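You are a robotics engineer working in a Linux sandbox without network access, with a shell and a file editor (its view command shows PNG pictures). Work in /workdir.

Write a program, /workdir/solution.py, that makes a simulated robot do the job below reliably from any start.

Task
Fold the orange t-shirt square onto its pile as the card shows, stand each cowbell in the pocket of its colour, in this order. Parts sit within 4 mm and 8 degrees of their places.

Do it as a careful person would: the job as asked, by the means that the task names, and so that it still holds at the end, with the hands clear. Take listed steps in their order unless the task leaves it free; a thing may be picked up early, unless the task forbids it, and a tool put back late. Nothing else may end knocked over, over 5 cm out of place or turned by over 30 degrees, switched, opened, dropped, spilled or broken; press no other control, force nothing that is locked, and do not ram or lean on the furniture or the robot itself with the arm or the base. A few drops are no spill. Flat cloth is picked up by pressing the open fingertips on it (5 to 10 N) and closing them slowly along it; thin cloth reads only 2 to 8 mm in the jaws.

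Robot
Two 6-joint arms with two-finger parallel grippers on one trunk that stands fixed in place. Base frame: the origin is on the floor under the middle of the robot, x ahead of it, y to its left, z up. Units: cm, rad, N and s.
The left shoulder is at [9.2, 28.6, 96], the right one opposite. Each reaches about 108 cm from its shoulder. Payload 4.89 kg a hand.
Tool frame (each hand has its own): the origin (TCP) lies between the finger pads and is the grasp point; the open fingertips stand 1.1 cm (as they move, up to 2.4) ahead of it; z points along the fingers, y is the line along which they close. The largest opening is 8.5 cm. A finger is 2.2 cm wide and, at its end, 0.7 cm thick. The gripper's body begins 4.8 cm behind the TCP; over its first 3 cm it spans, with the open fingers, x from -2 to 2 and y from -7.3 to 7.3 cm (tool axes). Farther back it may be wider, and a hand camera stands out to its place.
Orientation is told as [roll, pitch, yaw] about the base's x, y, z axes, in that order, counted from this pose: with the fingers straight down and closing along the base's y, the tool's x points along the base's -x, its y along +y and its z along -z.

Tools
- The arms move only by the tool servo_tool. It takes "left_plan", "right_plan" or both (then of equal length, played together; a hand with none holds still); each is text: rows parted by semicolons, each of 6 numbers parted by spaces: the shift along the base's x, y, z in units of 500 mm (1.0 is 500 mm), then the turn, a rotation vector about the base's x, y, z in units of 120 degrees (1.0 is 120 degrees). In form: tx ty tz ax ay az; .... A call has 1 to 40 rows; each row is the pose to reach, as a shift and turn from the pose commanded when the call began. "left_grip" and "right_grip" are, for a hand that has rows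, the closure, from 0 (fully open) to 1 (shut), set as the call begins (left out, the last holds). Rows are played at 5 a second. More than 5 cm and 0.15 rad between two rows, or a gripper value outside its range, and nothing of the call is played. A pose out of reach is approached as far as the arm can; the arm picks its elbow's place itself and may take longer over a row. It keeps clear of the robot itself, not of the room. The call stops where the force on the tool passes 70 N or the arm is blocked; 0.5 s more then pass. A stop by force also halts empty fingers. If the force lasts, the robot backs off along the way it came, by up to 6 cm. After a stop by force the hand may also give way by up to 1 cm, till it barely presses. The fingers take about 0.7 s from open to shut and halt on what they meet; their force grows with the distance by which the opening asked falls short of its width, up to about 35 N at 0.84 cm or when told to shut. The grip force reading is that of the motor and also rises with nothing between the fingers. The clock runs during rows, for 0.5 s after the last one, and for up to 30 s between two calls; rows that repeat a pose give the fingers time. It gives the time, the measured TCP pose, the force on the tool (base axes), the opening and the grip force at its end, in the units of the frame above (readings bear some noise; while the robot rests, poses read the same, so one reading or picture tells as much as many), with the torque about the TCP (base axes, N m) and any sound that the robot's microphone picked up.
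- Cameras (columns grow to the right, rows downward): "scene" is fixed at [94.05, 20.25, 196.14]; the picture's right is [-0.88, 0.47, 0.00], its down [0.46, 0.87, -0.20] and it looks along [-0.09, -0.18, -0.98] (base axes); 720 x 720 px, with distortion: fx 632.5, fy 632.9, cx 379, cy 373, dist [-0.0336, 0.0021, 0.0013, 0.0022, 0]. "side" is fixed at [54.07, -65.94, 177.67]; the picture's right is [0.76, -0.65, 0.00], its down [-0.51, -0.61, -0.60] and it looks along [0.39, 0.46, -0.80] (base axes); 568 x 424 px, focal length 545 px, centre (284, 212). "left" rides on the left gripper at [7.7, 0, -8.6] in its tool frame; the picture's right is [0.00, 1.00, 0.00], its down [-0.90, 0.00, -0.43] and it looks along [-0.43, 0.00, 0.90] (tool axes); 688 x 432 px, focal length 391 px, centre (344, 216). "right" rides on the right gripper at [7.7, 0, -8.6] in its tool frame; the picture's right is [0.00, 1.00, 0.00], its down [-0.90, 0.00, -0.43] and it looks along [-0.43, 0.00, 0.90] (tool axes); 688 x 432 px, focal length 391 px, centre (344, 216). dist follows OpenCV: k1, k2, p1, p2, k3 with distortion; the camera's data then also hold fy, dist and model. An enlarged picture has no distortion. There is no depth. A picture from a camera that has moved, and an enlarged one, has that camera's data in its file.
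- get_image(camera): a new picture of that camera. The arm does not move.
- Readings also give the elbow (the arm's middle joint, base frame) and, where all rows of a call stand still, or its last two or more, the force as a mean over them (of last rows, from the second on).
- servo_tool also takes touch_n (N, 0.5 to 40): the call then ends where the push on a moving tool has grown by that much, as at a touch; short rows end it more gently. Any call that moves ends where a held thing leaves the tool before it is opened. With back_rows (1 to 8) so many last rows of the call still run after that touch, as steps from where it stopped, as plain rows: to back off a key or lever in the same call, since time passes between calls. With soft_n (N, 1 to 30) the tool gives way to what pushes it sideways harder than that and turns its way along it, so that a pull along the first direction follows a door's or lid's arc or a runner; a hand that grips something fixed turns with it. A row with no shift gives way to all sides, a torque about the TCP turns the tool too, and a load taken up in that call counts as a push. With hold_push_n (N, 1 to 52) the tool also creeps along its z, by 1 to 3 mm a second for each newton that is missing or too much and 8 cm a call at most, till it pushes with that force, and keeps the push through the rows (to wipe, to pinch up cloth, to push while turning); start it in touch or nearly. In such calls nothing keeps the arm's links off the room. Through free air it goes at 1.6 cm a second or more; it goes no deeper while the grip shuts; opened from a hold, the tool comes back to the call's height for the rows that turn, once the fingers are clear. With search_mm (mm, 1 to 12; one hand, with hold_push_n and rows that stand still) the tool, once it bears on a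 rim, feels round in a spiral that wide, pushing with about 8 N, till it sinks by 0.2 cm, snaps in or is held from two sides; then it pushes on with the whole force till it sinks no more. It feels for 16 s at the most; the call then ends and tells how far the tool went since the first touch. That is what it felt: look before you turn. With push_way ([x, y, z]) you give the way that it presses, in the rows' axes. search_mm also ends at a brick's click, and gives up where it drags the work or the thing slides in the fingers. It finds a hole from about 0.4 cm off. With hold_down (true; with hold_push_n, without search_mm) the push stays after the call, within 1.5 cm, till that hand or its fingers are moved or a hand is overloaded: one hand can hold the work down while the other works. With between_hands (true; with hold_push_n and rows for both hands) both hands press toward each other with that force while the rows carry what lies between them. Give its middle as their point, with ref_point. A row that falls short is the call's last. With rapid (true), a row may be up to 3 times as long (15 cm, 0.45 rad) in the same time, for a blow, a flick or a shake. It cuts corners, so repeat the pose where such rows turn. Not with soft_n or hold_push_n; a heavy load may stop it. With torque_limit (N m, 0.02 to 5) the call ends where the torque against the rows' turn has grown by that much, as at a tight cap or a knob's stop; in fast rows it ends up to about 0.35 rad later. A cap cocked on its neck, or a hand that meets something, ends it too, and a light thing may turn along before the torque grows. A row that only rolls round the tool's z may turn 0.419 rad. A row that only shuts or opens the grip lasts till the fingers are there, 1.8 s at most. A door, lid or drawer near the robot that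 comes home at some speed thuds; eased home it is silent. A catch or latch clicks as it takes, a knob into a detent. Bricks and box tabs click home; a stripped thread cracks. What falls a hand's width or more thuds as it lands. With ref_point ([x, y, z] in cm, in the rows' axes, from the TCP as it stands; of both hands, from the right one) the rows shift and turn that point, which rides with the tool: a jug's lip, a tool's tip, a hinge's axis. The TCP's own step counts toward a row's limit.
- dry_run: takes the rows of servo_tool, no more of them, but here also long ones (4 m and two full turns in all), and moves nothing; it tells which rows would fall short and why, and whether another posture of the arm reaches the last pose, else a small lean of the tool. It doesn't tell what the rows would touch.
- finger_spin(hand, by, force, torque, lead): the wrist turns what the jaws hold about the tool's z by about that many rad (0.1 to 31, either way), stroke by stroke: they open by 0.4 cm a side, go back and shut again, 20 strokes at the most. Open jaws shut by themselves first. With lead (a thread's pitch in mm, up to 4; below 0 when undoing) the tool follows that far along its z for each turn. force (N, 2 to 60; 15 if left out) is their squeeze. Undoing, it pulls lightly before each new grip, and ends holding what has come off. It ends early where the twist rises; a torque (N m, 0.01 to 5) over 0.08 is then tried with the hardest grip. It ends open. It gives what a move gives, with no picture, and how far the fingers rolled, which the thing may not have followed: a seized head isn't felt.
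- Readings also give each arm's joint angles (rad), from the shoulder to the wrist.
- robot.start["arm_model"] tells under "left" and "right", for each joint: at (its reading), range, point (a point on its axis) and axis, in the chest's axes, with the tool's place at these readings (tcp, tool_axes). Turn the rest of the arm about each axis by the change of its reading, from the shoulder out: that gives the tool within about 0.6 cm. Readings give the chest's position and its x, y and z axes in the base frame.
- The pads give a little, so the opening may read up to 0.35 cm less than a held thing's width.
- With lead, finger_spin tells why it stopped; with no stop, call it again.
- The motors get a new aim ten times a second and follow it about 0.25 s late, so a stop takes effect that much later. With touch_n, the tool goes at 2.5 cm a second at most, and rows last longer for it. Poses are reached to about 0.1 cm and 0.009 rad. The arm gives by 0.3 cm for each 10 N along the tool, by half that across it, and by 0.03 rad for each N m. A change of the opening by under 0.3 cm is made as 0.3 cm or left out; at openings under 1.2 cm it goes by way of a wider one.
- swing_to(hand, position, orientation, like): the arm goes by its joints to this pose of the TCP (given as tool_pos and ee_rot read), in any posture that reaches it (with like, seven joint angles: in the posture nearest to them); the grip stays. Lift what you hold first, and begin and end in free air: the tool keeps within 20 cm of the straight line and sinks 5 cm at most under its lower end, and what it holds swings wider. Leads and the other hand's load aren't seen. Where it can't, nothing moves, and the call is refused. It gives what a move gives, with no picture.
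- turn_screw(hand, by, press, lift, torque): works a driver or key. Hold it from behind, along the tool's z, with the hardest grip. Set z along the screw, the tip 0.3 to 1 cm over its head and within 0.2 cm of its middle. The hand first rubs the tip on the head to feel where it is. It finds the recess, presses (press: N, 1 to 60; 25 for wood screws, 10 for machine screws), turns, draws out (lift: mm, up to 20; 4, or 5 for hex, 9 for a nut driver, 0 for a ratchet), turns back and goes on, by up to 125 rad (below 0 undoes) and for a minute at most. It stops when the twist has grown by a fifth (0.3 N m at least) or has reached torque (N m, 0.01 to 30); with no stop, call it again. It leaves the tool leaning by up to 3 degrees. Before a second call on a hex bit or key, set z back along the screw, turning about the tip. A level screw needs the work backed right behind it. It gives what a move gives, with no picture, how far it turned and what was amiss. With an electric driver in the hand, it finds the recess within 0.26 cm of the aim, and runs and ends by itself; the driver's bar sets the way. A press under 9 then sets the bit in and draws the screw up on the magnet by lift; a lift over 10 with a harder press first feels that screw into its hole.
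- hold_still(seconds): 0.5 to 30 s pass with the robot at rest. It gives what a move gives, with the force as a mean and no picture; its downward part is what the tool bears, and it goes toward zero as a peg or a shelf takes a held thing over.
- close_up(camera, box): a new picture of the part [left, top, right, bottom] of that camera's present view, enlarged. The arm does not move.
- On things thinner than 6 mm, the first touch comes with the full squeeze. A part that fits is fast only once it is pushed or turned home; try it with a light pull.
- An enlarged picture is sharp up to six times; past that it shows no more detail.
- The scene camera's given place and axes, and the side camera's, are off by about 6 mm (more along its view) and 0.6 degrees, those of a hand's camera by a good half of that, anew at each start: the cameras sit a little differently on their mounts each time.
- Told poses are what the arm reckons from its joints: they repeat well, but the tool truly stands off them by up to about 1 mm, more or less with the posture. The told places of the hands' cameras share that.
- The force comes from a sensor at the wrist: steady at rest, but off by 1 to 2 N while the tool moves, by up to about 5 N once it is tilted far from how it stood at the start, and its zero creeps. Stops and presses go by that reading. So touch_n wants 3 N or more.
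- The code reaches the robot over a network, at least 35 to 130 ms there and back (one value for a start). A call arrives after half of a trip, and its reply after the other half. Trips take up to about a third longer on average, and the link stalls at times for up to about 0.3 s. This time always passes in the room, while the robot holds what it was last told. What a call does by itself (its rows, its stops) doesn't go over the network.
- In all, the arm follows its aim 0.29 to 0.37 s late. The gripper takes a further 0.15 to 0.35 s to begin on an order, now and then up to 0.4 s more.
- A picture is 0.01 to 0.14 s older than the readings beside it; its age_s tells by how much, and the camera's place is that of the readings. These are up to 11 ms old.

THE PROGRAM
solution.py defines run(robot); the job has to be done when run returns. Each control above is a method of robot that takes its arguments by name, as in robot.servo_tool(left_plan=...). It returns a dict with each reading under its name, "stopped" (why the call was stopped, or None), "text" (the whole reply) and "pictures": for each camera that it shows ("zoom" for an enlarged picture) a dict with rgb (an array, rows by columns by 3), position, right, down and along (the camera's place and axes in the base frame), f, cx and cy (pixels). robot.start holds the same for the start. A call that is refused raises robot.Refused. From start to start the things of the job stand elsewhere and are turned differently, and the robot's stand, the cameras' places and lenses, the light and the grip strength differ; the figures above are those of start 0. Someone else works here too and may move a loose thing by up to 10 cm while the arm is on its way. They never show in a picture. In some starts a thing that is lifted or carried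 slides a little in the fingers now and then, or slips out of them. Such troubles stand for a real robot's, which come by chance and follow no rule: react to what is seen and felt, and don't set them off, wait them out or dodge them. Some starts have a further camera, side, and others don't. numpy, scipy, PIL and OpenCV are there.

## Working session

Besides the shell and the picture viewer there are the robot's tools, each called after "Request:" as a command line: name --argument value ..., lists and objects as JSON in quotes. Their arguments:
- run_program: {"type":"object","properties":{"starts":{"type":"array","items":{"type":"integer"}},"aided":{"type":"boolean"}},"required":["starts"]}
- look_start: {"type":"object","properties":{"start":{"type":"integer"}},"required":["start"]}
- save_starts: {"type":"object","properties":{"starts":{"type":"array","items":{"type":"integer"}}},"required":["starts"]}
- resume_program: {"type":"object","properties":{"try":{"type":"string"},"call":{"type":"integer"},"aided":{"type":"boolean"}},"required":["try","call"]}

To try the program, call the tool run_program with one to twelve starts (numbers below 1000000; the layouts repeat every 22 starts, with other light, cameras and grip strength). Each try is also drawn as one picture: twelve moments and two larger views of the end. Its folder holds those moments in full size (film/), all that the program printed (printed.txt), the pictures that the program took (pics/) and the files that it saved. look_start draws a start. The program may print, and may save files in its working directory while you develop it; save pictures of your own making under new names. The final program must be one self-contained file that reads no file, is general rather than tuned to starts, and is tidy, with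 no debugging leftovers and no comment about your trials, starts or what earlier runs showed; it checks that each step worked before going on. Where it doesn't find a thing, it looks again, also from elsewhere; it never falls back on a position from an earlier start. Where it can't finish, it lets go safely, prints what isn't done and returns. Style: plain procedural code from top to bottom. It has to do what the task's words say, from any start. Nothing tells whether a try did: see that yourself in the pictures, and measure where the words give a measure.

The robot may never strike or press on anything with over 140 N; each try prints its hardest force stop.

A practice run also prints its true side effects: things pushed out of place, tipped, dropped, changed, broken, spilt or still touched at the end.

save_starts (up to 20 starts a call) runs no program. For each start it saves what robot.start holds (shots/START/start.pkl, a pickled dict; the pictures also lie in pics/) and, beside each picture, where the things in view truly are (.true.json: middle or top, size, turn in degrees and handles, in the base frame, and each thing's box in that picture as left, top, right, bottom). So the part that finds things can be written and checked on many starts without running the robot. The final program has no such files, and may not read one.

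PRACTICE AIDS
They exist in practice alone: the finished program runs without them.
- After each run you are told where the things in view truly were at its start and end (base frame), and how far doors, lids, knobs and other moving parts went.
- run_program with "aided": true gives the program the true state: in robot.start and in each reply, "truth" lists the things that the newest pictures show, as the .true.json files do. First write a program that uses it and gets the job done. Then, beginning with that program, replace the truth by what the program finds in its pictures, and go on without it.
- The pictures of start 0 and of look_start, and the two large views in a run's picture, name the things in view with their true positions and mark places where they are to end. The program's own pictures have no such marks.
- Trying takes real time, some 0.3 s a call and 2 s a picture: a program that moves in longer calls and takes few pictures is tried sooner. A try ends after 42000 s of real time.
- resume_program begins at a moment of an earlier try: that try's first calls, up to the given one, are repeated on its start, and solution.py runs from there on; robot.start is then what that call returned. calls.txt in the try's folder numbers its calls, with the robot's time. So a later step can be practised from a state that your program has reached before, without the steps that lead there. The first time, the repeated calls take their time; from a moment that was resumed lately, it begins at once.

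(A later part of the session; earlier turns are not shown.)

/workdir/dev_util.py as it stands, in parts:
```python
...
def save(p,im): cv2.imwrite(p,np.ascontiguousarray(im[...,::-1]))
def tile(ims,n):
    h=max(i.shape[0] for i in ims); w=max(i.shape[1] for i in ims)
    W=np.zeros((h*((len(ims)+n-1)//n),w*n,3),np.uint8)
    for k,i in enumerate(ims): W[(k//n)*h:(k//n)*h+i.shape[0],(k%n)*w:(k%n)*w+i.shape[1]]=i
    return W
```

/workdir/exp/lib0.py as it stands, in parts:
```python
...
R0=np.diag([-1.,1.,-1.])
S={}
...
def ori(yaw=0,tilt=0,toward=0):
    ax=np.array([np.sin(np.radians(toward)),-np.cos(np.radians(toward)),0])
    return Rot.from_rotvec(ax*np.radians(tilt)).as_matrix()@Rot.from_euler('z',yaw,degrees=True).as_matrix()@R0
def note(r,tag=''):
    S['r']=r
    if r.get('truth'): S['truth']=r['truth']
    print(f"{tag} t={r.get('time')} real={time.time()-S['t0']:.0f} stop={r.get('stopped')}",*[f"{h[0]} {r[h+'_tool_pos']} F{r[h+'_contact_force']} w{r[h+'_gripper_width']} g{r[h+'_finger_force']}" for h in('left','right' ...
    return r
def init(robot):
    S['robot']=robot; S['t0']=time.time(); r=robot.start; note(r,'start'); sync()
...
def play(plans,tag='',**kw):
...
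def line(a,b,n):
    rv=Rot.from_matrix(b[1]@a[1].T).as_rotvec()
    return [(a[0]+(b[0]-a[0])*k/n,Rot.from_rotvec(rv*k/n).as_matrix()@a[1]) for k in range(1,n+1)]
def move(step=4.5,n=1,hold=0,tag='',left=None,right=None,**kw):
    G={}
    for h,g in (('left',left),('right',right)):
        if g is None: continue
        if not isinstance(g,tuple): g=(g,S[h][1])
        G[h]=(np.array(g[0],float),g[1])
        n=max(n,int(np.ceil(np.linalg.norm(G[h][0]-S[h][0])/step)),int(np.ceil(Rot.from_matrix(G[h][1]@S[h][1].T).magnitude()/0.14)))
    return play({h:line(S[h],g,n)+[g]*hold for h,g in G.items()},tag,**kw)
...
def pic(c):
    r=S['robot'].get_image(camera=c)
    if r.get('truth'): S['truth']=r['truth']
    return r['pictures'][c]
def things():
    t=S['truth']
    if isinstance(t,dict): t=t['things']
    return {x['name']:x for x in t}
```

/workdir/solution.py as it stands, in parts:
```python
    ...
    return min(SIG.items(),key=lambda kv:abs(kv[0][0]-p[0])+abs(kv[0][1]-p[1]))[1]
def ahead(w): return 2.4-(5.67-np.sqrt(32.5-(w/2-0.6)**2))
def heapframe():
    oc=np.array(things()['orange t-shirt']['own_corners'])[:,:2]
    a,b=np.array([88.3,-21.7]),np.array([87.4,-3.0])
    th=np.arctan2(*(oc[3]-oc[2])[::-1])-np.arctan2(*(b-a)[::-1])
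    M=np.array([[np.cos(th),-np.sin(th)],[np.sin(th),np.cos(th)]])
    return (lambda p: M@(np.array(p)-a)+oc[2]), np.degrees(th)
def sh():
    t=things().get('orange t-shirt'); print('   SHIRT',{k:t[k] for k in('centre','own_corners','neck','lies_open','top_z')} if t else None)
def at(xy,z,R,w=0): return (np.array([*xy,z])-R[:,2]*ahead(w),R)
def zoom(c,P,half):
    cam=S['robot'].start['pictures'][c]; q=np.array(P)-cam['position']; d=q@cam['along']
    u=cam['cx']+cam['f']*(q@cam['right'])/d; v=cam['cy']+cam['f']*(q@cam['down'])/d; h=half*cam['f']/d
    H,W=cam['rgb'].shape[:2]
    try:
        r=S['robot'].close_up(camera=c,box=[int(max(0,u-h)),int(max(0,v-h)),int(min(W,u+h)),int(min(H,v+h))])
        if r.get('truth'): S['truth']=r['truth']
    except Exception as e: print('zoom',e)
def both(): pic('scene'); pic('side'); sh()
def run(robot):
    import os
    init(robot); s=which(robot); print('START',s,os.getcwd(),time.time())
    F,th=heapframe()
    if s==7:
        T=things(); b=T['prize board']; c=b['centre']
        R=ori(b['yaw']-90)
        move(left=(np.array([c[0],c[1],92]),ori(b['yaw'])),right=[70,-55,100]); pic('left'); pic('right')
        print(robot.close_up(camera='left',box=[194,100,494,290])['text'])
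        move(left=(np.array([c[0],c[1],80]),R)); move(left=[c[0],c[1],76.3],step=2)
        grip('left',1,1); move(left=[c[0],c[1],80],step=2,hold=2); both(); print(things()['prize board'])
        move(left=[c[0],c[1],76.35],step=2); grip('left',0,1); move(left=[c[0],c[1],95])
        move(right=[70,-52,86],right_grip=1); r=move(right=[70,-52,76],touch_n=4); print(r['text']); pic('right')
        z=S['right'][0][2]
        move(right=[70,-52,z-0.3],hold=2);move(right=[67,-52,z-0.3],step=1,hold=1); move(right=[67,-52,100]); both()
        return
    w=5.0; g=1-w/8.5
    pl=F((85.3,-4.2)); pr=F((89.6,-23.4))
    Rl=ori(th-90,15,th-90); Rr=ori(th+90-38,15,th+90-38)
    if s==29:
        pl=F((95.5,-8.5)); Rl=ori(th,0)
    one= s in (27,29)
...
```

Request:
run_program --starts '[6,5,27,29,7]' --aided true

```text
start 6: the program ran to its end; ended at 19 s after 27 calls; force stops 0; side effects: prize tee is still touched; picture: runs/004_start6/film.png
truly, at the start (base frame, cm): orange t-shirt middle [69.0, -11.6, 77.5], its own corners (two of the hem, then the upper outer ends) [[64.8, -13.5, 74.3], [68.9, -12.8, 74.1], [75.6, -17.0, 74.1], [63.9, -2.4, 74.1]], the middle of its top edge [73.6, -8.5, 74.7], 21% lying open; prize board middle [87.3, 26.4, 75.2], turned 162.0 degrees; gold cowbell middle [58.2, 27.5, 76.9], turned -72.0 degrees; silver cowbell middle [73.4, 45.1, 76.9], turned 92.0 degrees; red cowbell middle [75.2, 13.2, 76.9], turned -113.0 degrees; green cowbell middle [67.2, 35.0, 76.9], turned -163.0 degrees; blue cowbell middle [63.1, 15.7, 76.9], turned -52.0 degrees
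truly, at the end (base frame, cm): orange t-shirt middle [62.2, -13.5, 112.8], its own corners (two of the hem, then the upper outer ends) [[62.4, -1.2, 93.5], [61.2, -28.2, 94.8], [63.8, -34.1, 118.7], [62.1, 11.5, 120.9]], the middle of its top edge [66.9, -10.9, 112.3], 18% lying open; prize board middle [87.3, 26.4, 75.2], turned 162.0 degrees; gold cowbell middle [58.2, 27.5, 76.9], turned -72.0 degrees; silver cowbell middle [73.4, 45.1, 76.9], turned 92.0 degrees; red cowbell middle [75.2, 13.2, 76.9], turned -113.0 degrees; green cowbell middle [67.2, 35.0, 76.9], turned -163.0 degrees; blue cowbell middle [63.1, 15.7, 76.9], turned -52.0 degrees
start t=0.0 real=0 stop=None l [51.84, 32.08, 102.91] F[0.0, 0.0, 0.0] w8.51 g0.1 r [55.77, -5.65, 105.35] F[0.0, 0.0, 0.0] w8.51 g0.1
START 6 /workdir/runs/004_start6 1798540866.9342663
 t=4.0 real=8 stop=None l [62.56, -1.06, 93.98] F[0.7, 0.5, 0.6] w5.04 g0.0 r [77.66, -21.08, 94.04] F[0.4, -0.2, 0.5] w5.04 g0.1
down t=7.0 real=41 stop=None l [62.58, -4.09, 76.45] F[1.0, 0.6, 5.2] w5.07 g1.0 r [77.61, -18.1, 76.62] F[0.3, -1.0, 5.0] w5.07 g0.8
 1.405, 2.274, 1.307, -1.478]
right_elbow: [37.59, -39.5, 124.3]
left joints allow a turn about the tool's z of: [2.443, -3.491]
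right joints allow a turn about the tool's z of: [4.538, -1.571]
chest position: [-0.02, 0.01, 96.0]
chest axes: [[1.0, 0.0, 0.0002], [0.0, 1.0, 0.0], [-0.0002, 0.0, 1.0]]
shut t=10.4 real=122 stop=None l [62.57, -4.09, 76.77] F[-1.2, -1.6, 9.3] w0.45 g28.7 r [77.56, -18.06, 76.83] F[-0.3, -0.8, 6.3] w0.25 g28.9
lift t=13.3 real=191 stop=None l [62.91, -0.58, 97.96] F[0.5, 0.0, 0.1] w0.45 g28.5 r [77.67, -21.61, 97.97] F[0.3, 0.1, 0.1] w0.25 g28.5
   SHIRT {'centre': [69.5, -12.8, 84.1], 'own_corners': [[65.0, -13.2, 74.3], [69.5, -13.4, 74.1], [79.7, -21.8, 94.1], [62.9, -0.3, 96.0]], 'neck': [74.0, -7.9, 77.9], 'lies_open': 0.22, 'top_z': 97.8}
lift2 t=16.0 real=249 stop=None l [61.99, 7.03, 122.92] F[0.5, -0.5, -0.2] w0.45 g29.5 r [62.03, -31.03, 122.98] F[1.6, -0.1, 1.3] w0.25 g29.0
   SHIRT {'centre': [61.7, -13.6, 109.5], 'own_corners': [[61.7, -0.9, 89.9], [61.5, -29.2, 92.9], [63.9, -29.9, 119.3], [62.0, 6.6, 121.0]], 'neck': [68.1, -11.1, 107.4], 'lies_open': 0.23, 'top_z': 123.3}
stretch t=17.2 real=278 stop=None l [62.04, 9.0, 122.94] F[1.0, -0.4, -0.4] w0.45 g28.3 r [62.03, -33.06, 122.98] F[1.0, 0.2, 0.9] w0.25 g28.0
stretch t=18.1 real=295 stop=None l [62.05, 10.43, 122.88] F[1.0, -1.5, 0.6] w0.45 g28.2 r [61.96, -34.44, 122.95] F[0.9, 0.5, 1.0] w0.25 g28.7
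stretch t=18.9 real=311 stop=None l [62.09, 11.89, 122.94] F[0.9, -4.2, -0.2] w0.45 g28.5 r [62.01, -35.88, 122.88] F[1.5, 3.7, 1.3] w0.25 g28.4
   SHIRT {'centre': [62.3, -13.5, 112.8], 'own_corners': [[62.6, -1.2, 93.5], [61.3, -28.2, 94.8], [63.8, -34.1, 118.7], [62.1, 11.5, 120.9]], 'neck': [67.0, -11.0, 112.3], 'lies_open': 0.18, 'top_z': 123.2}

start 5: the program ran to its end; ended at 21 s after 29 calls; force stops 0; side effects: prize tee is still touched; picture: runs/004_start5/film.png
truly, at the start (base frame, cm): orange t-shirt middle [74.5, -2.8, 77.5], its own corners (two of the hem, then the upper outer ends) [[69.9, -3.0, 74.3], [73.9, -4.0, 74.1], [78.4, -10.4, 74.1], [73.4, 7.6, 74.1]], the middle of its top edge [79.9, -1.9, 74.7], 21% lying open; prize board middle [63.3, 40.1, 75.2], turned 1.0 degrees; gold cowbell middle [55.4, 44.8, 76.9], turned 109.0 degrees; silver cowbell middle [75.2, 27.4, 76.9], turned 22.0 degrees; red cowbell middle [69.7, 12.4, 76.9], turned -128.0 degrees; green cowbell middle [56.0, 36.6, 76.9], turned 35.0 degrees; blue cowbell middle [82.1, 30.9, 76.9], turned -131.0 degrees
truly, at the end (base frame, cm): orange t-shirt middle [62.4, -6.5, 112.4], its own corners (two of the hem, then the upper outer ends) [[62.8, 5.9, 93.2], [61.4, -21.0, 94.3], [64.3, -27.7, 119.1], [62.1, 18.3, 120.4]], the middle of its top edge [67.4, -4.3, 112.1], 19% lying open; prize board middle [63.3, 40.1, 75.2], turned 1.0 degrees; gold cowbell middle [55.4, 44.8, 76.9], turned 109.0 degrees; silver cowbell middle [75.2, 27.4, 76.9], turned 22.0 degrees; red cowbell middle [69.7, 12.4, 76.9], turned -128.0 degrees; green cowbell middle [56.0, 36.6, 76.9], turned 35.0 degrees; blue cowbell middle [82.1, 30.9, 76.9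], turned -131.0 degrees
start t=0.0 real=0 stop=None l [55.47, 57.39, 111.53] F[0.0, 0.0, 0.0] w8.53 g0.1 r [55.89, -4.22, 105.07] F[0.0, 0.0, 0.0] w8.53 g0.1
START 5 /workdir/runs/004_start5 1798540864.6174836
 t=4.0 real=7 stop=None l [71.49, 9.65, 94.09] F[0.8, -0.1, -0.7] w5.03 g0.0 r [79.83, -15.2, 94.01] F[0.2, -0.1, -0.1] w5.03 g0.1
down t=6.1 real=24 stop=None l [71.52, 6.7, 76.48] F[0.3, -0.3, 3.8] w5.03 g1.1 r [79.81, -12.22, 76.67] F[0.8, -0.5, 2.7] w5.03 g0.5
 1.339, 2.379, 1.351, -0.967]
right_elbow: [38.71, -36.48, 122.59]
left joints allow a turn about the tool's z of: [1.92, -4.014]
right joints allow a turn about the tool's z of: [4.014, -2.094]
chest position: [-0.02, 0.0, 96.0]
chest axes: [[1.0, 0.0, 0.0003], [0.0, 1.0, 0.0], [-0.0003, 0.0, 1.0]]
push t=7.5 real=54 stop=None l [71.52, 6.63, 76.44] F[0.1, 1.0, 6.9] w5.07 g1.0 r [79.81, -12.13, 76.6] F[0.5, -1.6, 5.5] w5.07 g1.0
half t=9.3 real=92 stop=None l [71.52, 6.62, 76.76] F[-1.1, -1.8, 7.1] w2.28 g0.6 r [79.81, -12.09, 76.84] F[0.1, 1.8, 8.4] w2.41 g1.6
shut t=12.2 real=157 stop=None l [71.52, 6.66, 76.77] F[-1.3, 0.1, 7.6] w0.44 g30.8 r [79.84, -12.17, 76.88] F[0.5, 1.3, 6.1] w0.24 g31.2
lift t=15.1 real=223 stop=None l [71.61, 9.94, 97.66] F[0.6, 0.4, 0.4] w0.44 g30.3 r [79.99, -15.77, 97.62] F[0.8, -0.3, -0.3] w0.24 g30.7
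   SHIRT {'centre': [74.6, -4.7, 83.9], 'own_corners': [[70.4, -2.8, 74.3], [74.4, -5.0, 74.1], [81.9, -16.2, 94.1], [71.7, 10.2, 95.3]], 'neck': [80.7, -1.2, 77.6], 'lies_open': 0.24, 'top_z': 97.3}
lift2 t=17.8 real=282 stop=None l [61.97, 13.86, 122.66] F[2.0, -0.8, 0.7] w0.44 g30.7 r [61.93, -24.01, 122.67] F[1.7, 0.5, -1.3] w0.24 g30.7
   SHIRT {'centre': [61.9, -6.6, 108.8], 'own_corners': [[62.0, 6.6, 89.4], [62.2, -22.0, 91.8], [63.7, -23.5, 119.5], [62.1, 13.4, 120.3]], 'neck': [68.5, -3.9, 107.1], 'lies_open': 0.22, 'top_z': 122.7}
stretch t=19.0 real=306 stop=None l [61.98, 15.97, 122.65] F[1.4, -1.7, -0.5] w0.44 g30.6 r [62.02, -26.13, 122.6] F[1.9, 0.3, -1.1] w0.24 g30.5
stretch t=19.9 real=324 stop=None l [61.96, 17.38, 122.63] F[1.5, -2.0, -0.2] w0.44 g30.0 r [61.99, -27.58, 122.57] F[1.8, 0.7, -1.4] w0.24 g31.0
stretch t=20.7 real=342 stop=None l [61.95, 18.82, 122.59] F[1.2, -4.6, -0.1] w0.44 g30.7 r [62.01, -28.97, 122.55] F[2.2, 4.3, -0.7] w0.24 g30.8
   SHIRT {'centre': [62.4, -6.5, 112.4], 'own_corners': [[63.0, 5.9, 93.2], [61.7, -21.0, 94.3], [64.2, -27.7, 119.1], [62.0, 18.3, 120.3]], 'neck': [67.2, -4.3, 111.9], 'lies_open': 0.18, 'top_z': 122.7}

start 27: the program ran to its end; ended at 22 s after 17 calls; force stops 0; side effects: prize tee is still touched; picture: runs/004_start27/film.png
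truly, at the start (base frame, cm): orange t-shirt middle [74.5, -2.8, 77.5], its own corners (two of the hem, then the upper outer ends) [[69.9, -3.0, 74.3], [73.9, -4.0, 74.1], [78.4, -10.4, 74.1], [73.4, 7.6, 74.1]], the middle of its top edge [79.9, -1.9, 74.7], 21% lying open; prize board middle [63.3, 40.1, 75.2], turned 1.0 degrees; gold cowbell middle [55.4, 44.8, 76.9], turned 109.0 degrees; silver cowbell middle [75.2, 27.4, 76.9], turned 22.0 degrees; red cowbell middle [69.7, 12.4, 76.9], turned -128.0 degrees; green cowbell middle [56.0, 36.6, 76.9], turned 35.0 degrees; blue cowbell middle [82.1, 30.9, 76.9], turned -131.0 degrees
truly, at the end (base frame, cm): orange t-shirt middle [46.5, -1.9, 98.0], its own corners (two of the hem, then the upper outer ends) [[50.5, 0.5, 91.3], [48.6, -0.8, 76.5], [51.0, -5.6, 78.6], [44.9, 0.6, 122.6]], the middle of its top edge [52.3, 3.5, 101.6], 13% lying open; prize board middle [63.3, 40.1, 75.2], turned 1.0 degrees; gold cowbell middle [55.4, 44.8, 76.9], turned 109.0 degrees; silver cowbell middle [75.2, 27.4, 76.9], turned 22.0 degrees; red cowbell middle [69.7, 12.4, 76.9], turned -128.0 degrees; green cowbell middle [56.0, 36.6, 76.9], turned 35.0 degrees; blue cowbell middle [82.1, 30.9, 76.9], turned -131.0 degrees; folded orange t-shirt middle [67.8, -37.6, 77.1], turned -81.0 degrees; folded orange t-shirt middle [68.9, -36.5, 75.0], turned -84.0 degrees
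start t=0.0 real=0 stop=None l [60.7, 53.02, 111.22] F[0.0, 0.0, 0.0] w8.5 g0.1 r [56.08, -0.38, 104.87] F[0.0, 0.0, 0.0] w8.5 g0.0
START 27 /workdir/runs/004_start27 1798540867.1855273
 t=3.2 real=6 stop=None l [60.71, 53.0, 111.23] F[-0.4, -0.2, -0.1] w8.5 g0.1 r [44.94, -49.94, 105.03] F[-0.1, 0.4, -0.5] w8.5 g0.1
 t=7.0 real=13 stop=None l [71.47, 9.6, 94.08] F[-0.5, 0.1, 0.2] w5.04 g0.1 r [44.96, -49.95, 105.04] F[-0.4, 0.3, -0.4] w8.5 g0.0
down t=9.0 real=27 stop=None l [71.59, 6.63, 76.51] F[0.0, 0.9, 4.4] w5.04 g0.7 r [44.94, -49.95, 105.04] F[-0.1, 0.5, 0.0] w8.5 g0.1
ght_finger_force: 0.1
right_joint angles: [-0.546, -0.262, 0.0, 2.035, 1.775, 1.571, -0.546]
right_elbow: [-3.1, -35.69, 137.02]
left joints allow a turn about the tool's z of: [1.92, -4.014]
chest position: [-0.01, -0.01, 95.99]
chest axes: [[1.0, 0.0, 0.0001], [0.0, 1.0, 0.0], [-0.0001, 0.0, 1.0]]
shut t=15.5 real=148 stop=None l [71.53, 6.58, 76.79] F[-1.4, -2.0, 9.6] w0.56 g5.7 r [44.93, -49.96, 105.04] F[-0.1, 0.6, -0.1] w8.5 g0.1
lift t=18.8 real=206 stop=None l [71.68, 6.03, 104.98] F[-1.0, -0.4, -0.8] w0.56 g5.2 r [44.96, -49.95, 105.04] F[-0.2, 0.6, -0.1] w8.5 g0.2
   SHIRT {'centre': [74.0, -1.8, 82.8], 'own_corners': [[69.6, -1.7, 74.2], [73.9, -4.0, 74.1], [78.4, -10.4, 74.1], [71.5, 6.6, 102.6]], 'neck': [73.8, 5.3, 80.3], 'lies_open': 0.18, 'top_z': 104.6}
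lift t=22.2 real=262 stop=None l [45.04, 0.01, 125.01] F[-0.3, 0.0, -0.5] w0.56 g4.6 r [39.96, -44.96, 95.04] F[-1.3, -0.5, -3.0] w8.5 g0.0
   SHIRT {'centre': [46.4, -1.8, 98.0], 'own_corners': [[50.2, 0.2, 91.3], [48.7, -0.9, 76.6], [50.7, -5.6, 78.5], [44.9, 0.6, 122.6]], 'neck': [52.3, 3.2, 101.5], 'lies_open': 0.13, 'top_z': 124.6}

start 29: the program ran to its end; ended at 18 s after 17 calls; force stops 0; side effects: prize tee is still touched; picture: runs/004_start29/film.png
truly, at the start (base frame, cm): orange t-shirt middle [74.1, -12.5, 77.5], its own corners (two of the hem, then the upper outer ends) [[69.7, -13.7, 74.3], [73.8, -13.8, 74.1], [79.7, -19.0, 74.1], [70.7, -2.6, 74.1]], the middle of its top edge [79.2, -10.3, 74.6], 21% lying open; prize board middle [70.2, 25.1, 75.2], turned -1.0 degrees; gold cowbell middle [92.6, 25.6, 76.9], turned 35.0 degrees; silver cowbell middle [83.5, 22.9, 76.9], turned -51.0 degrees; red cowbell middle [78.3, 9.7, 76.9], turned 32.0 degrees; green cowbell middle [61.3, 38.2, 76.9], turned -125.0 degrees; blue cowbell middle [66.1, -1.4, 76.9], turned -119.0 degrees
truly, at the end (base frame, cm): orange t-shirt middle [42.5, -2.4, 104.2], its own corners (two of the hem, then the upper outer ends) [[37.3, -2.3, 86.4], [42.7, -3.1, 83.1], [47.8, 0.1, 95.1], [37.2, 4.5, 106.0]], the middle of its top edge [44.8, 0.2, 116.0], 13% lying open; prize board middle [70.2, 25.1, 75.2], turned -1.0 degrees; gold cowbell middle [92.6, 25.6, 76.9], turned 35.0 degrees; silver cowbell middle [83.5, 22.9, 76.9], turned -51.0 degrees; red cowbell middle [78.3, 9.7, 76.9], turned 32.0 degrees; green cowbell middle [61.3, 38.2, 76.9], turned -125.0 degrees; blue cowbell middle [66.1, -1.4, 76.9], turned -119.0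 degrees; folded orange t-shirt middle [75.6, -47.4, 77.1], turned -112.0 degrees; folded orange t-shirt middle [76.6, -47.0, 75.0], turned -114.0 degrees
start t=0.0 real=0 stop=None l [56.18, 42.07, 107.64] F[0.0, 0.0, 0.0] w8.51 g0.1 r [55.47, -8.23, 106.51] F[0.0, 0.0, 0.0] w8.51 g0.0
START 29 /workdir/runs/004_start29 1798540864.6890693
 t=2.8 real=5 stop=None l [56.18, 42.06, 107.64] F[0.0, 0.1, 0.1] w8.51 g0.0 r [44.96, -49.96, 104.98] F[0.3, 0.4, 0.0] w8.51 g0.1
 t=6.1 real=12 stop=None l [80.36, -1.0, 94.1] F[-0.2, 0.8, 0.1] w5.04 g0.0 r [44.96, -49.99, 104.99] F[0.5, 0.0, 0.1] w8.51 g0.0
down t=8.3 real=29 stop=None l [80.36, -3.94, 76.42] F[-0.3, 1.0, 1.3] w5.04 g0.0 r [44.96, -49.98, 104.99] F[0.0, -0.4, -0.2] w8.51 g0.0
right_finger_force: 0.0
right_joint angles: [-0.545, -0.26, 0.0, 2.035, 1.775, 1.571, -0.545]
right_elbow: [-3.0, -35.7, 137.09]
left joints allow a turn about the tool's z of: [3.84, -2.094]
chest position: [-0.02, -0.01, 95.99]
chest axes: [[1.0, 0.0, 0.0001], [0.0, 1.0, 0.0], [-0.0001, 0.0, 1.0]]
shut t=11.1 real=82 stop=None l [80.37, -4.04, 76.67] F[-0.2, -0.3, 3.9] w0.35 g32.8 r [44.96, -49.98, 104.98] F[0.3, 0.0, -0.2] w8.51 g0.0
lift t=13.9 real=138 stop=None l [80.25, -3.89, 101.39] F[0.2, -0.3, -0.8] w0.35 g32.6 r [44.97, -49.97, 104.98] F[0.1, 0.0, 0.0] w8.51 g0.1
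   SHIRT {'centre': [76.7, -8.4, 85.7], 'own_corners': [[69.6, -13.2, 74.4], [73.8, -13.7, 74.1], [83.5, -3.8, 75.5], [72.6, -0.1, 85.8]], 'neck': [80.1, -4.2, 96.0], 'lies_open': 0.17, 'top_z': 103.1}
lift t=17.6 real=201 stop=None l [44.85, 0.05, 121.38] F[-0.2, 0.3, -0.7] w0.35 g32.3 r [40.01, -44.99, 95.0] F[2.5, 2.5, 1.6] w8.51 g0.1
   SHIRT {'centre': [42.7, -2.4, 104.2], 'own_corners': [[38.3, -3.0, 86.4], [43.0, -2.3, 83.1], [47.2, 0.3, 95.1], [37.2, 4.5, 106.0]], 'neck': [44.8, 0.2, 116.0], 'lies_open': 0.12, 'top_z': 123.0}

start 7: the program ran to its end; ended at 28 s after 21 calls; force stops 0; side effects: none; picture: runs/004_start7/film.png
truly, at the start (base frame, cm): orange t-shirt middle [74.1, -12.5, 77.5], its own corners (two of the hem, then the upper outer ends) [[69.7, -13.7, 74.3], [73.8, -13.8, 74.1], [79.7, -19.0, 74.1], [70.7, -2.6, 74.1]], the middle of its top edge [79.2, -10.3, 74.6], 21% lying open; prize board middle [70.2, 25.1, 75.2], turned -1.0 degrees; gold cowbell middle [92.6, 25.6, 76.9], turned 35.0 degrees; silver cowbell middle [83.5, 22.9, 76.9], turned -51.0 degrees; red cowbell middle [78.3, 9.7, 76.9], turned 32.0 degrees; green cowbell middle [61.3, 38.2, 76.9], turned -125.0 degrees; blue cowbell middle [66.1, -1.4, 76.9], turned -119.0 degrees
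truly, at the end (base frame, cm): orange t-shirt middle [74.1, -12.5, 77.5], its own corners (two of the hem, then the upper outer ends) [[69.7, -13.7, 74.3], [73.8, -13.8, 74.1], [79.7, -19.0, 74.1], [70.7, -2.6, 74.1]], the middle of its top edge [79.2, -10.3, 74.6], 21% lying open; prize board middle [70.2, 25.1, 75.2], turned -1.0 degrees; gold cowbell middle [92.6, 25.6, 76.9], turned 35.0 degrees; silver cowbell middle [83.5, 22.9, 76.9], turned -51.0 degrees; red cowbell middle [78.3, 9.7, 76.9], turned 32.0 degrees; green cowbell middle [61.3, 38.2, 76.9], turned -125.0 degrees; blue cowbell middle [66.1, -1.4, 76.9], turned -119.0 degrees; folded orange t-shirt middle [73.0, -47.6, 77.1], turned -113.0 degrees; folded orange t-shirt middle [73.9, -47.1, 75.0], turned -116.0 degrees
21, 'top_z': 85.8}
{'name': 'prize board', 'centre': [70.2, 25.1, 78.9], 'size': [6.6, 27.0, 2.4], 'yaw': -1.0, 'tilt': 0, 'foot_top_z': [77.7, 80.1]}
 t=13.8 real=38 stop=None l [70.18, 25.12, 76.37] F[-0.1, 0.0, -1.9] w6.6 g19.8 r [70.0, -54.9, 99.99] F[0.9, 0.1, 0.7] w8.52 g0.0
grip t=15.1 real=40 stop=None l [70.19, 25.13, 76.36] F[-0.1, 0.1, 0.1] w8.52 g0.0 r [70.0, -54.9, 99.98] F[0.8, 0.1, 0.4] w8.52 g0.1
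 t=16.8 real=44 stop=None l [70.2, 25.11, 94.97] F[0.4, -0.1, -0.4] w8.52 g0.1 r [70.01, -54.89, 99.98] F[0.7, -0.2, 0.9] w8.52 g0.0
 t=19.8 real=50 stop=None l [70.18, 25.11, 95.0] F[0.2, -0.3, 0.0] w8.52 g0.2 r [70.04, -51.98, 85.96] F[-0.1, -0.1, 0.6] w0.0 g16.9
 t=23.2 real=61 stop=stopped in row 3 (right hand): the force on the tool changed by as much as was asked; the commanded pose now lies on the row's line, as far along as the tool got l [70.18, 25.11, 95.0] F[0.1, -0.5, -0.1] w8.52 g0.1 r [69.99, -52.02, 80.28] F[0.0, 0.8, 1.4] w0.0 g10.0
time: 23.2
left_tool_pos: [70.18, 25.11, 95.0]
left_ee_rot: [-0.002, -0.004, -1.585]
left_contact_force: [0.1, -0.5, -0.1]
left_torque: [0.05, 0.01, -0.02]
left_gripper_width: 8.52
left_finger_force: 0.1
left_joint angles: [0.052, 0.457, 0.0, 1.504, 1.96, 1.567, -1.532]
left_elbow: [24.71, 40.3, 134.09]
right_tool_pos: [69.99, -52.02, 80.28]
right_ee_rot: [0.0, -0.005, 0.0]
right_contact_force: [0.0, 0.8, 1.4]
right_torque: [-0.03, 0.04, 0.0]
right_gripper_width: 0.0
right_finger_force: 10.0
right_joint angles: [-0.365, 0.609, 0.0, 1.7, 2.314, 1.569, -0.363]
right_elbow: [29.01, -50.0, 130.8]
right joints allow a turn about the tool's z of: [3.316, -2.618]
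chest position: [-0.0, -0.01, 96.0]
chest axes: [[1.0, 0.0, 0.0], [0.0, 1.0, 0.0], [0.0, 0.0, 1.0]]
stopped in row 3 (right hand): the force on the tool changed by as much as was asked; the commanded pose now lies on the row's line, as far along as the tool got
 t=24.6 real=68 stop=None l [70.17, 25.11, 95.01] F[0.3, -0.5, -0.1] w8.52 g0.0 r [70.02, -52.05, 80.12] F[-0.4, -0.1, 3.8] w0.0 g10.1
 t=26.1 real=76 stop=None l [70.18, 25.11, 95.0] F[0.4, -0.6, -0.1] w8.52 g0.1 r [67.16, -51.99, 80.09] F[2.6, 0.3, 4.3] w0.0 g9.8
 t=27.8 real=84 stop=None l [70.18, 25.1, 95.0] F[0.2, -0.4, -0.1] w8.52 g0.1 r [66.99, -52.05, 99.95] F[1.2, -0.1, 0.2] w0.0 g15.8
   SHIRT {'centre': [74.1, -12.5, 77.5], 'own_corners': [[69.7, -13.7, 74.3], [73.8, -13.8, 74.1], [79.7, -19.0, 74.1], [70.7, -2.6, 74.1]], 'neck': [79.2, -10.3, 74.6], 'lies_open': 0.21, 'top_z': 85.8}
```

```bash
cd /workdir; ls runs/004_start6/pics/*.png | xargs -n1 basename | tr '\n' ' '; ls runs/004_start27/pics/*.png | xargs -n1 basename | tr '\n' ' '; cat > mont.py <<'EOF'
import sys,glob
from dev_util import *
# usage: mont.py ncols height file...
n=int(sys.argv[1]); H=int(sys.argv[2]); ims=[]
for f in sys.argv[3:]:
    im=cv2.imread(f)[...,::-1]; k=H/max(im.shape[:2]); im=cv2.resize(im,None,fx=k,fy=k,interpolation=cv2.INTER_AREA).copy()
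    cv2.putText(im,f.replace('runs/','').replace('pics/','').replace('.png','').replace('.jpg','').replace('start',''),(3,14),0,0.5,(255,255,0),1); ims.append(im)
save('/workdir/tmp/a.jpg',tile(ims,n))
EOF
P=runs/004_start6/pics; python3 mont.py 3 560 $(ls $P/*.png | tail -n +7 | head -4) $(ls $P/*.png | tail -5)
```

```text
000_left.png 000_right.png 000_scene.png 000_side.png 002_left.png 003_right.png 006_left.png 007_right.png 009_left.png 010_right.png 013_scene.png 014_side.png 015_left.png 016_right.png 018_scene.png 019_side.png 020_left.png 021_right.png 025_scene.png 026_side.png 027_left.png 028_right.png 029_zoom.png 000_left.png 000_right.png 000_scene.png 000_side.png 004_left.png 005_right.png 007_left.png 008_right.png 011_left.png 012_right.png 014_scene.png 015_side.png 017_scene.png 018_side.png 019_right.png 
```

View /workdir/tmp/a.jpg

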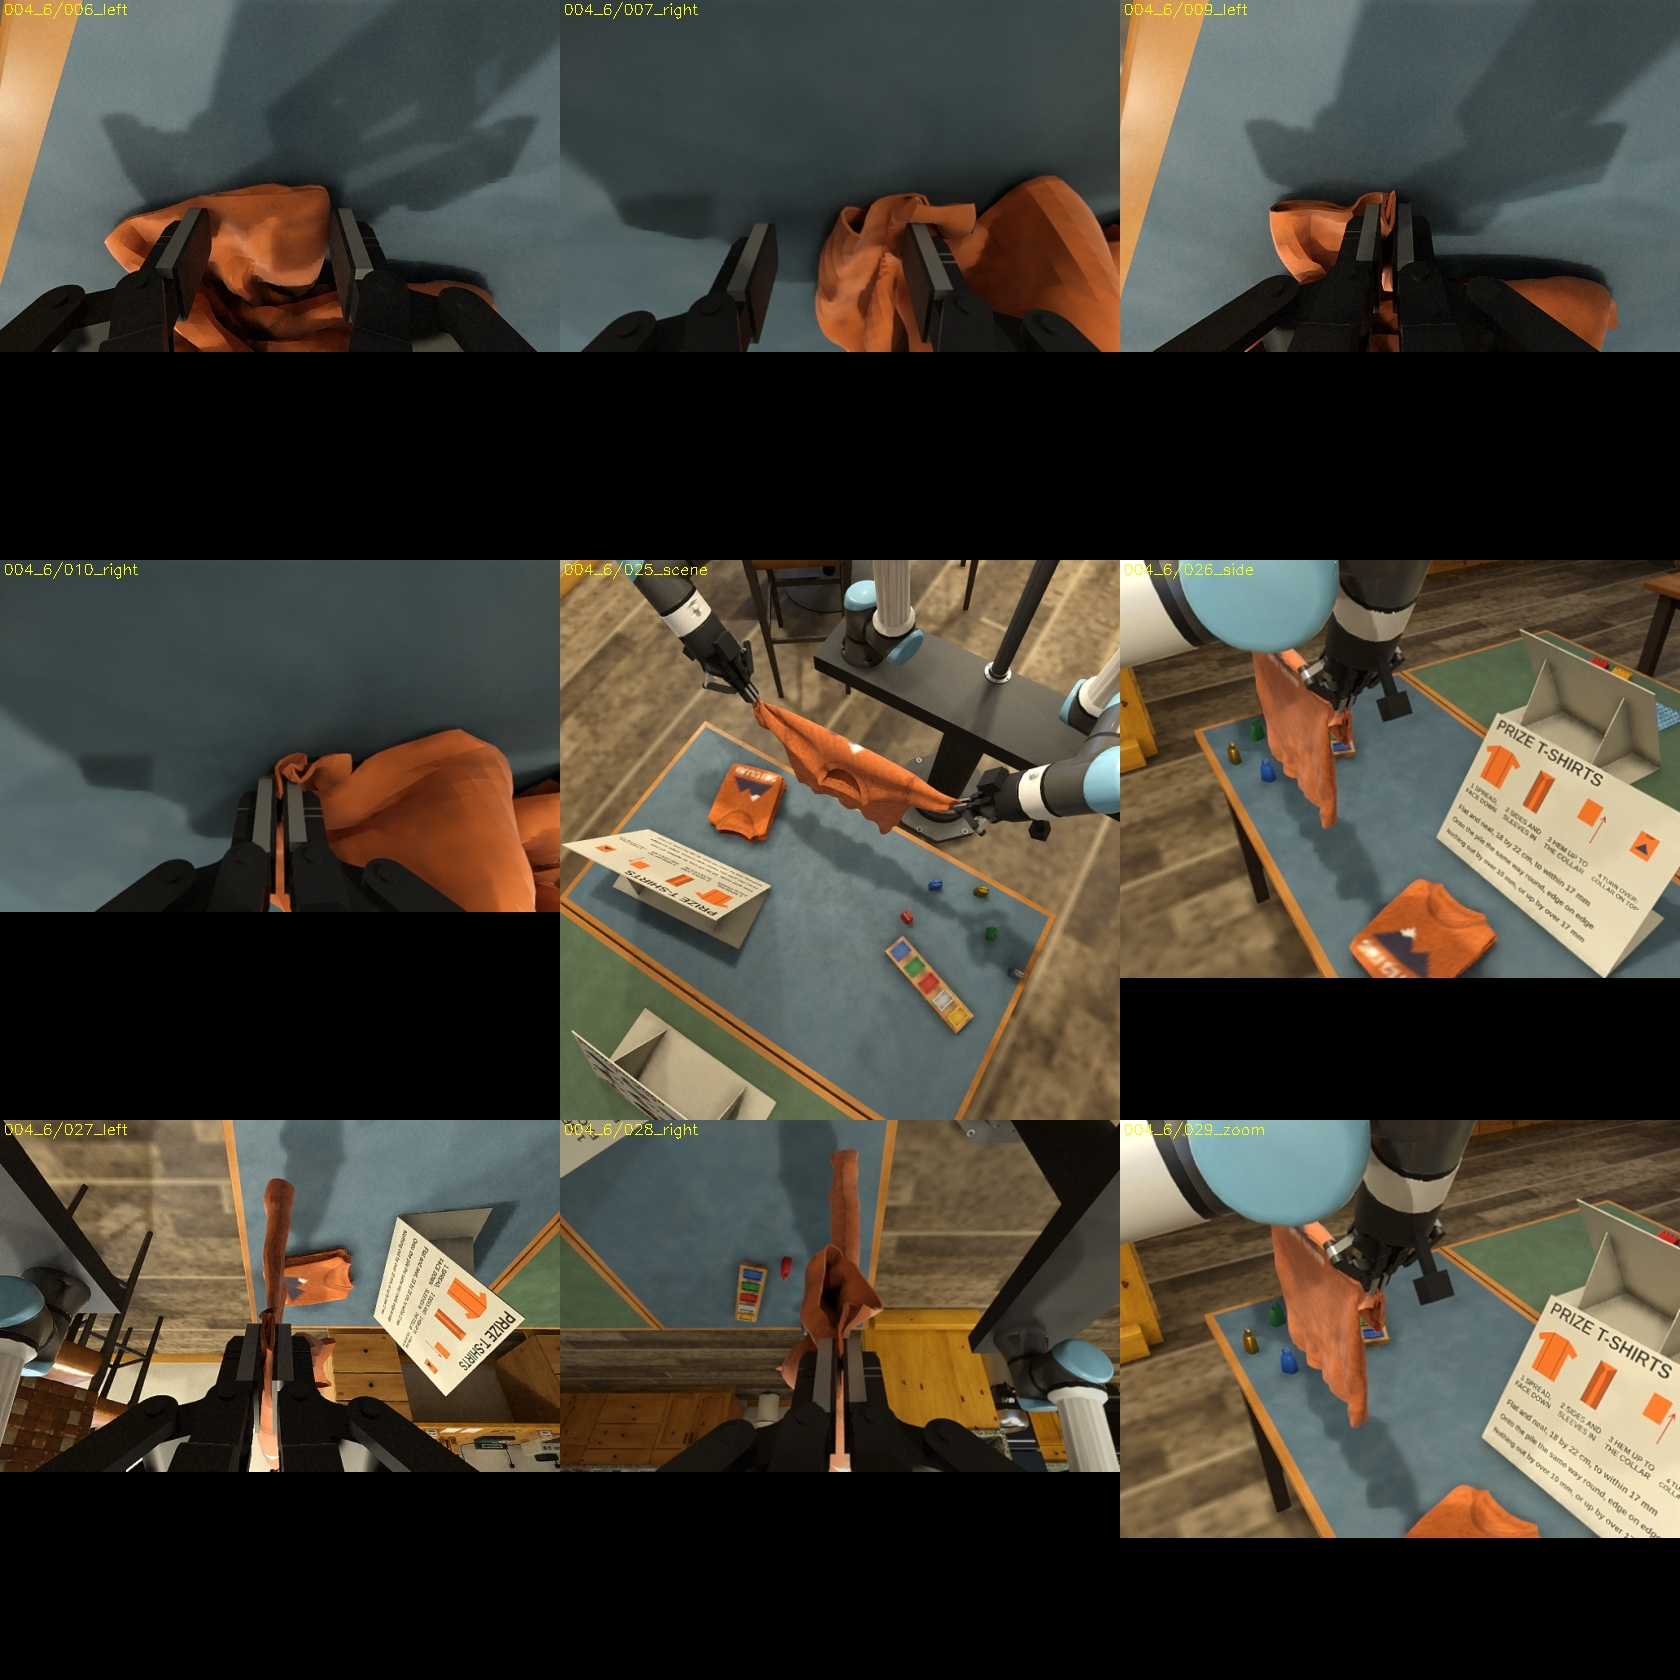

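```bash
cd /workdir; python3 - <<'EOF'
s=open('exp/lib0.py').read()
s=s.replace("def note(r,tag=''):","import os\nLOG=open('log.txt','a')\ndef print(*a,**k):\n    LOG.write(' '.join(str(x) for x in a)+'\\n'); LOG.flush()\ndef note(r,tag=''):")
s=s.replace("stop={r.get('stopped')}\"","stop={str(r.get('stopped'))[:40]} {[l[:150] for l in r['text'].splitlines() if 'reach' in l or 'clear' in l or 'short' in l or 'sound' in l]}\"")
s+='''
def ahead(w): return 2.4-(5.67-np.sqrt(32.5-(w/2-0.6)**2))
def heapframe():
    oc=np.array(things()['orange t-shirt']['own_corners'])[:,:2]
    a,b=np.array([88.3,-21.7]),np.array([87.4,-3.0])
    th=np.arctan2(*(oc[3]-oc[2])[::-1])-np.arctan2(*(b-a)[::-1])
    M=np.array([[np.cos(th),-np.sin(th)],[np.sin(th),np.cos(th)]])
    return (lambda p: M@(np.array(p)-a)+oc[2]), np.degrees(th)
def sh():
    t=things().get('orange t-shirt'); print('   SHIRT',{k:t[k] for k in('centre','own_corners','neck','lies_open','top_z')} if t else None)
def at(xy,z,R,w=0): return (np.array([xy[0],xy[1],z])-R[:,2]*ahead(w),R)
def zoom(c,P,half):
    cam=S['robot'].start['pictures'].get(c) or pic(c); q=np.array(P)-cam['position']; d=q@cam['along']
    u=cam['cx']+cam['f']*(q@cam['right'])/d; v=cam['cy']+cam['f']*(q@cam['down'])/d; h=half*cam['f']/d
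    H,W=cam['rgb'].shape[:2]
    try:
        r=S['robot'].close_up(camera=c,box=[int(max(0,u-h)),int(max(0,v-h)),int(min(W,u+h)),int(min(H,v+h))])
        if r.get('truth'): S['truth']=r['truth']
        return r['pictures']['zoom']
    except Exception as e: print('zoom',e)
def project(cam,P):
    P=np.asarray(P,float); q=P-np.asarray(cam['position'])
    z=q@np.asarray(cam['along']); z=np.where(z>1e-3,z,np.nan)
    x=q@np.asarray(cam['right'])/z; y=q@np.asarray(cam['down'])/z
    if cam.get('dist') is not None:
        k1,k2,p1,p2,k3=cam['dist']; r2=x*x+y*y; g=1+k1*r2+k2*r2*r2+k3*r2**3
        x,y=x*g+2*p1*x*y+p2*(r2+2*x*x),y*g+p1*(r2+2*y*y)+2*p2*x*y
    return np.stack([cam['f']*x+cam['cx'],cam.get('fy',cam['f'])*y+cam['cy']],-1)
def ortho(cam,z,x0,x1,y0,y1,res):
    xs=x1-(np.arange(int((x1-x0)*res))+.5)/res; ys=y1-(np.arange(int((y1-y0)*res))+.5)/res
    X,Y=np.meshgrid(xs,ys,indexing='ij')
    uv=np.nan_to_num(project(cam,np.stack([X,Y,np.full_like(X,z)],-1)),nan=-10).astype(np.float32)-0.5
    return cv2.remap(cam['rgb'],uv[...,0],uv[...,1],cv2.INTER_LINEAR)
def snap(name,c=(76,-12),half=32,z=74.3):
    cam=zoom('scene',[c[0],c[1],z],half*1.2); res=10
    o=ortho(cam,z,c[0]-half,c[0]+half,c[1]-half,c[1]+half,res)
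    t=things().get('orange t-shirt')
    for k,q in enumerate(t['own_corners']+[t['neck']] if t else []):
        cv2.circle(o,(int((c[1]+half-q[1])*res),int((c[0]+half-q[0])*res)),3,(0,255,0),-1)
    for g in range(-200,200,10):
        u=int((c[1]+half-g)*res); v=int((c[0]+half-g)*res)
        cv2.line(o,(u,0),(u,8),(255,255,255),1); cv2.line(o,(0,v),(8,v),(255,255,255),1)
        cv2.putText(o,str(g),(u-8,22),0,0.4,(255,255,255),1); cv2.putText(o,str(g),(10,v+4),0,0.4,(255,255,255),1)
    S['n']=S.get('n',0)+1
    cv2.imwrite('s%02d_%s.jpg'%(S['n'],name),o[...,::-1]); sh()
def which(): return int(os.getcwd().split('start')[-1].split('_')[0])
def path(tag='',step=4.5,hold=0,grips={},**W):
    """W: hand -> list of poses, same length"""
    kw={k:v for k,v in W.items() if k not in('left','right')}; W={h:v for h,v in W.items() if h in('left','right')}
    out={h:[] for h in W}; cur={h:S[h] for h in W}
    for i in range(len(next(iter(W.values())))):
        n=1
        for h in W:
            g=W[h][i]; n=max(n,int(np.ceil(np.linalg.norm(g[0]-cur[h][0])/step)),int(np.ceil(Rot.from_matrix(g[1]@cur[h][1].T).magnitude()/0.14)))
        for h in W: out[h]+=line(cur[h],W[h][i],n); cur[h]=W[h][i]
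    for h in W: out[h]+=[cur[h]]*hold
    return play(out,tag,**kw)
'''
open('exp/lib0.py','w').write(s)
EOF
cat > exp/e3.py <<'EOF'
def tip(h): return S[h][0]+S[h][1][:,2]*2.4
def away():
    up=np.array([0,0,8.]); 
    path('away',left=[(S['left'][0]+up,S['left'][1]),(np.array([55,40,105.]),ori(-90))],right=[(S['right'][0]+up,S['right'][1]),(np.array([50,-58,105.]),ori(90))])
def pair(x,z,half,y0,fwd,inw=15):
    Rf=ori(0,fwd,0)@R0.T
    return at((x,y0+half),z,Rf@ori(-90,inw,-90)),at((x,y0-half),z,Rf@ori(90,inw,90))
def go(L,tag,**kw): return path(tag,left=[a for a,b in L],right=[b for a,b in L],**kw)
def run(robot):
    init(robot); k=which()//22
    F,th=heapframe(); w=5.0; g=1-w/8.5; y0=-12
    SL=((85.3,-4.2),-90); SR=((89.6,-23.4),52)
    l,r={0:(SL,SR),1:(SL,SR),5:(SL,SR),
         2:(((92,-5.2),-180),((91.5,-21.8),140)),
         3:(((95.7,-7.0),-160),((93,-19.8),140)),
         4:(SL,((91,-22.3),140)),
         6:(((89.5,-5.0),-135),((90.5,-22.8),140))}[k]
    pl,pr=F(l[0]),F(r[0])
    Rl=ori(th+l[1]+(180 if l[1]<-130 else 0),20,th-90); Rr=ori(th+r[1]-(180 if r[1]>130 else 0),20,th+80)
    def lvl(R):
        y=R[:,1].copy(); y[2]=0; y/=np.linalg.norm(y); z=R[:,2]-y*(R[:,2]@y); z/=np.linalg.norm(z); return np.stack([np.cross(y,z),y,z],1)
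    if k in(0,1,5): Rl,Rr=lvl(Rl),lvl(Rr)
    if k==4: Rl=lvl(Rl)
    move(left=at(pl+[0,3],92,Rl,w),right=at(pr-[0,3],92,Rr,w),left_grip=g,right_grip=g)
    dz=lambda R: abs(R[2,1])*w/2
    move(left=at(pl,74.25+dz(Rl),Rl,w),right=at(pr,74.4+dz(Rr),Rr,w),step=4,hold=1,tag='down')
    pic('left');pic('right')
    move(left=at(pl,74.0,Rl),right=at(pr,74.1,Rr),n=3,left_grip=1,right_grip=1,tag='shut')
    pic('left');pic('right')
    if k==5:
        go([pair(71,82,12,y0,0),pair(76,84,19,y0,0),pair(80,83,21,y0,0)],'spread',step=3); snap('spread')
        go([pair(72,75,20,y0,0)],'back',step=3)
    else:
        h0={0:22,1:22,4:15}.get(k,8)
        ht={0:108,1:108,4:116}.get(k,120)
        a=(np.array([pl[0],pl[1]+1,95.]),S['left'][1]); b=(np.array([pr[0],pr[1]-1,95.]),S['right'][1])
        go([(a,b),pair(62,ht,max(h0,9),y0,0,25)],'lift')
        if k>1:
            go([pair(62,ht,24,y0,0,25)],'stretch',touch_n=3); h0=(tip('left')[1]-tip('right')[1])/2-1
        pic('scene');pic('side');sh(); print('half',h0)
        if k==0:
            go([pair(97,106,h0,y0,60),pair(95,99,h0,y0,55),pair(80,84,h0,y0,40),pair(64,75,h0-1,y0,30)],'lay',step=4)
        if k==1:
            go([pair(50,108,h0,y0,0),pair(52,98,h0,y0,0),pair(75,90,h0,y0,0),pair(92,85,h0,y0,40),pair(92,82,h0-1,y0,40),pair(85,75,h0-2,y0,40)],'lay',step=4)
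        if k==4:
            go([pair(52,112,h0,y0,0),pair(60,100,h0,y0,0),pair(80,86,h0,y0,20),pair(92,82,h0,y0,40),pair(89,75,h0-1,y0,40)],'lay',step=4)
        if k in(2,3,6):
            go([pair(99,120,h0,y0,70,25),pair(98,113,h0,y0,70,25),pair(75,88,h0,y0,50,25),pair(57,75,h0,y0,40,25)],'lay',step=4)
    snap('laid')
    move(left=S['left'],right=S['right'],n=2,left_grip=0.6,right_grip=0.6,tag='open')
    away(); snap('free')
EOF
cat exp/lib0.py exp/e3.py > solution.py
```

```text
(no output)
```

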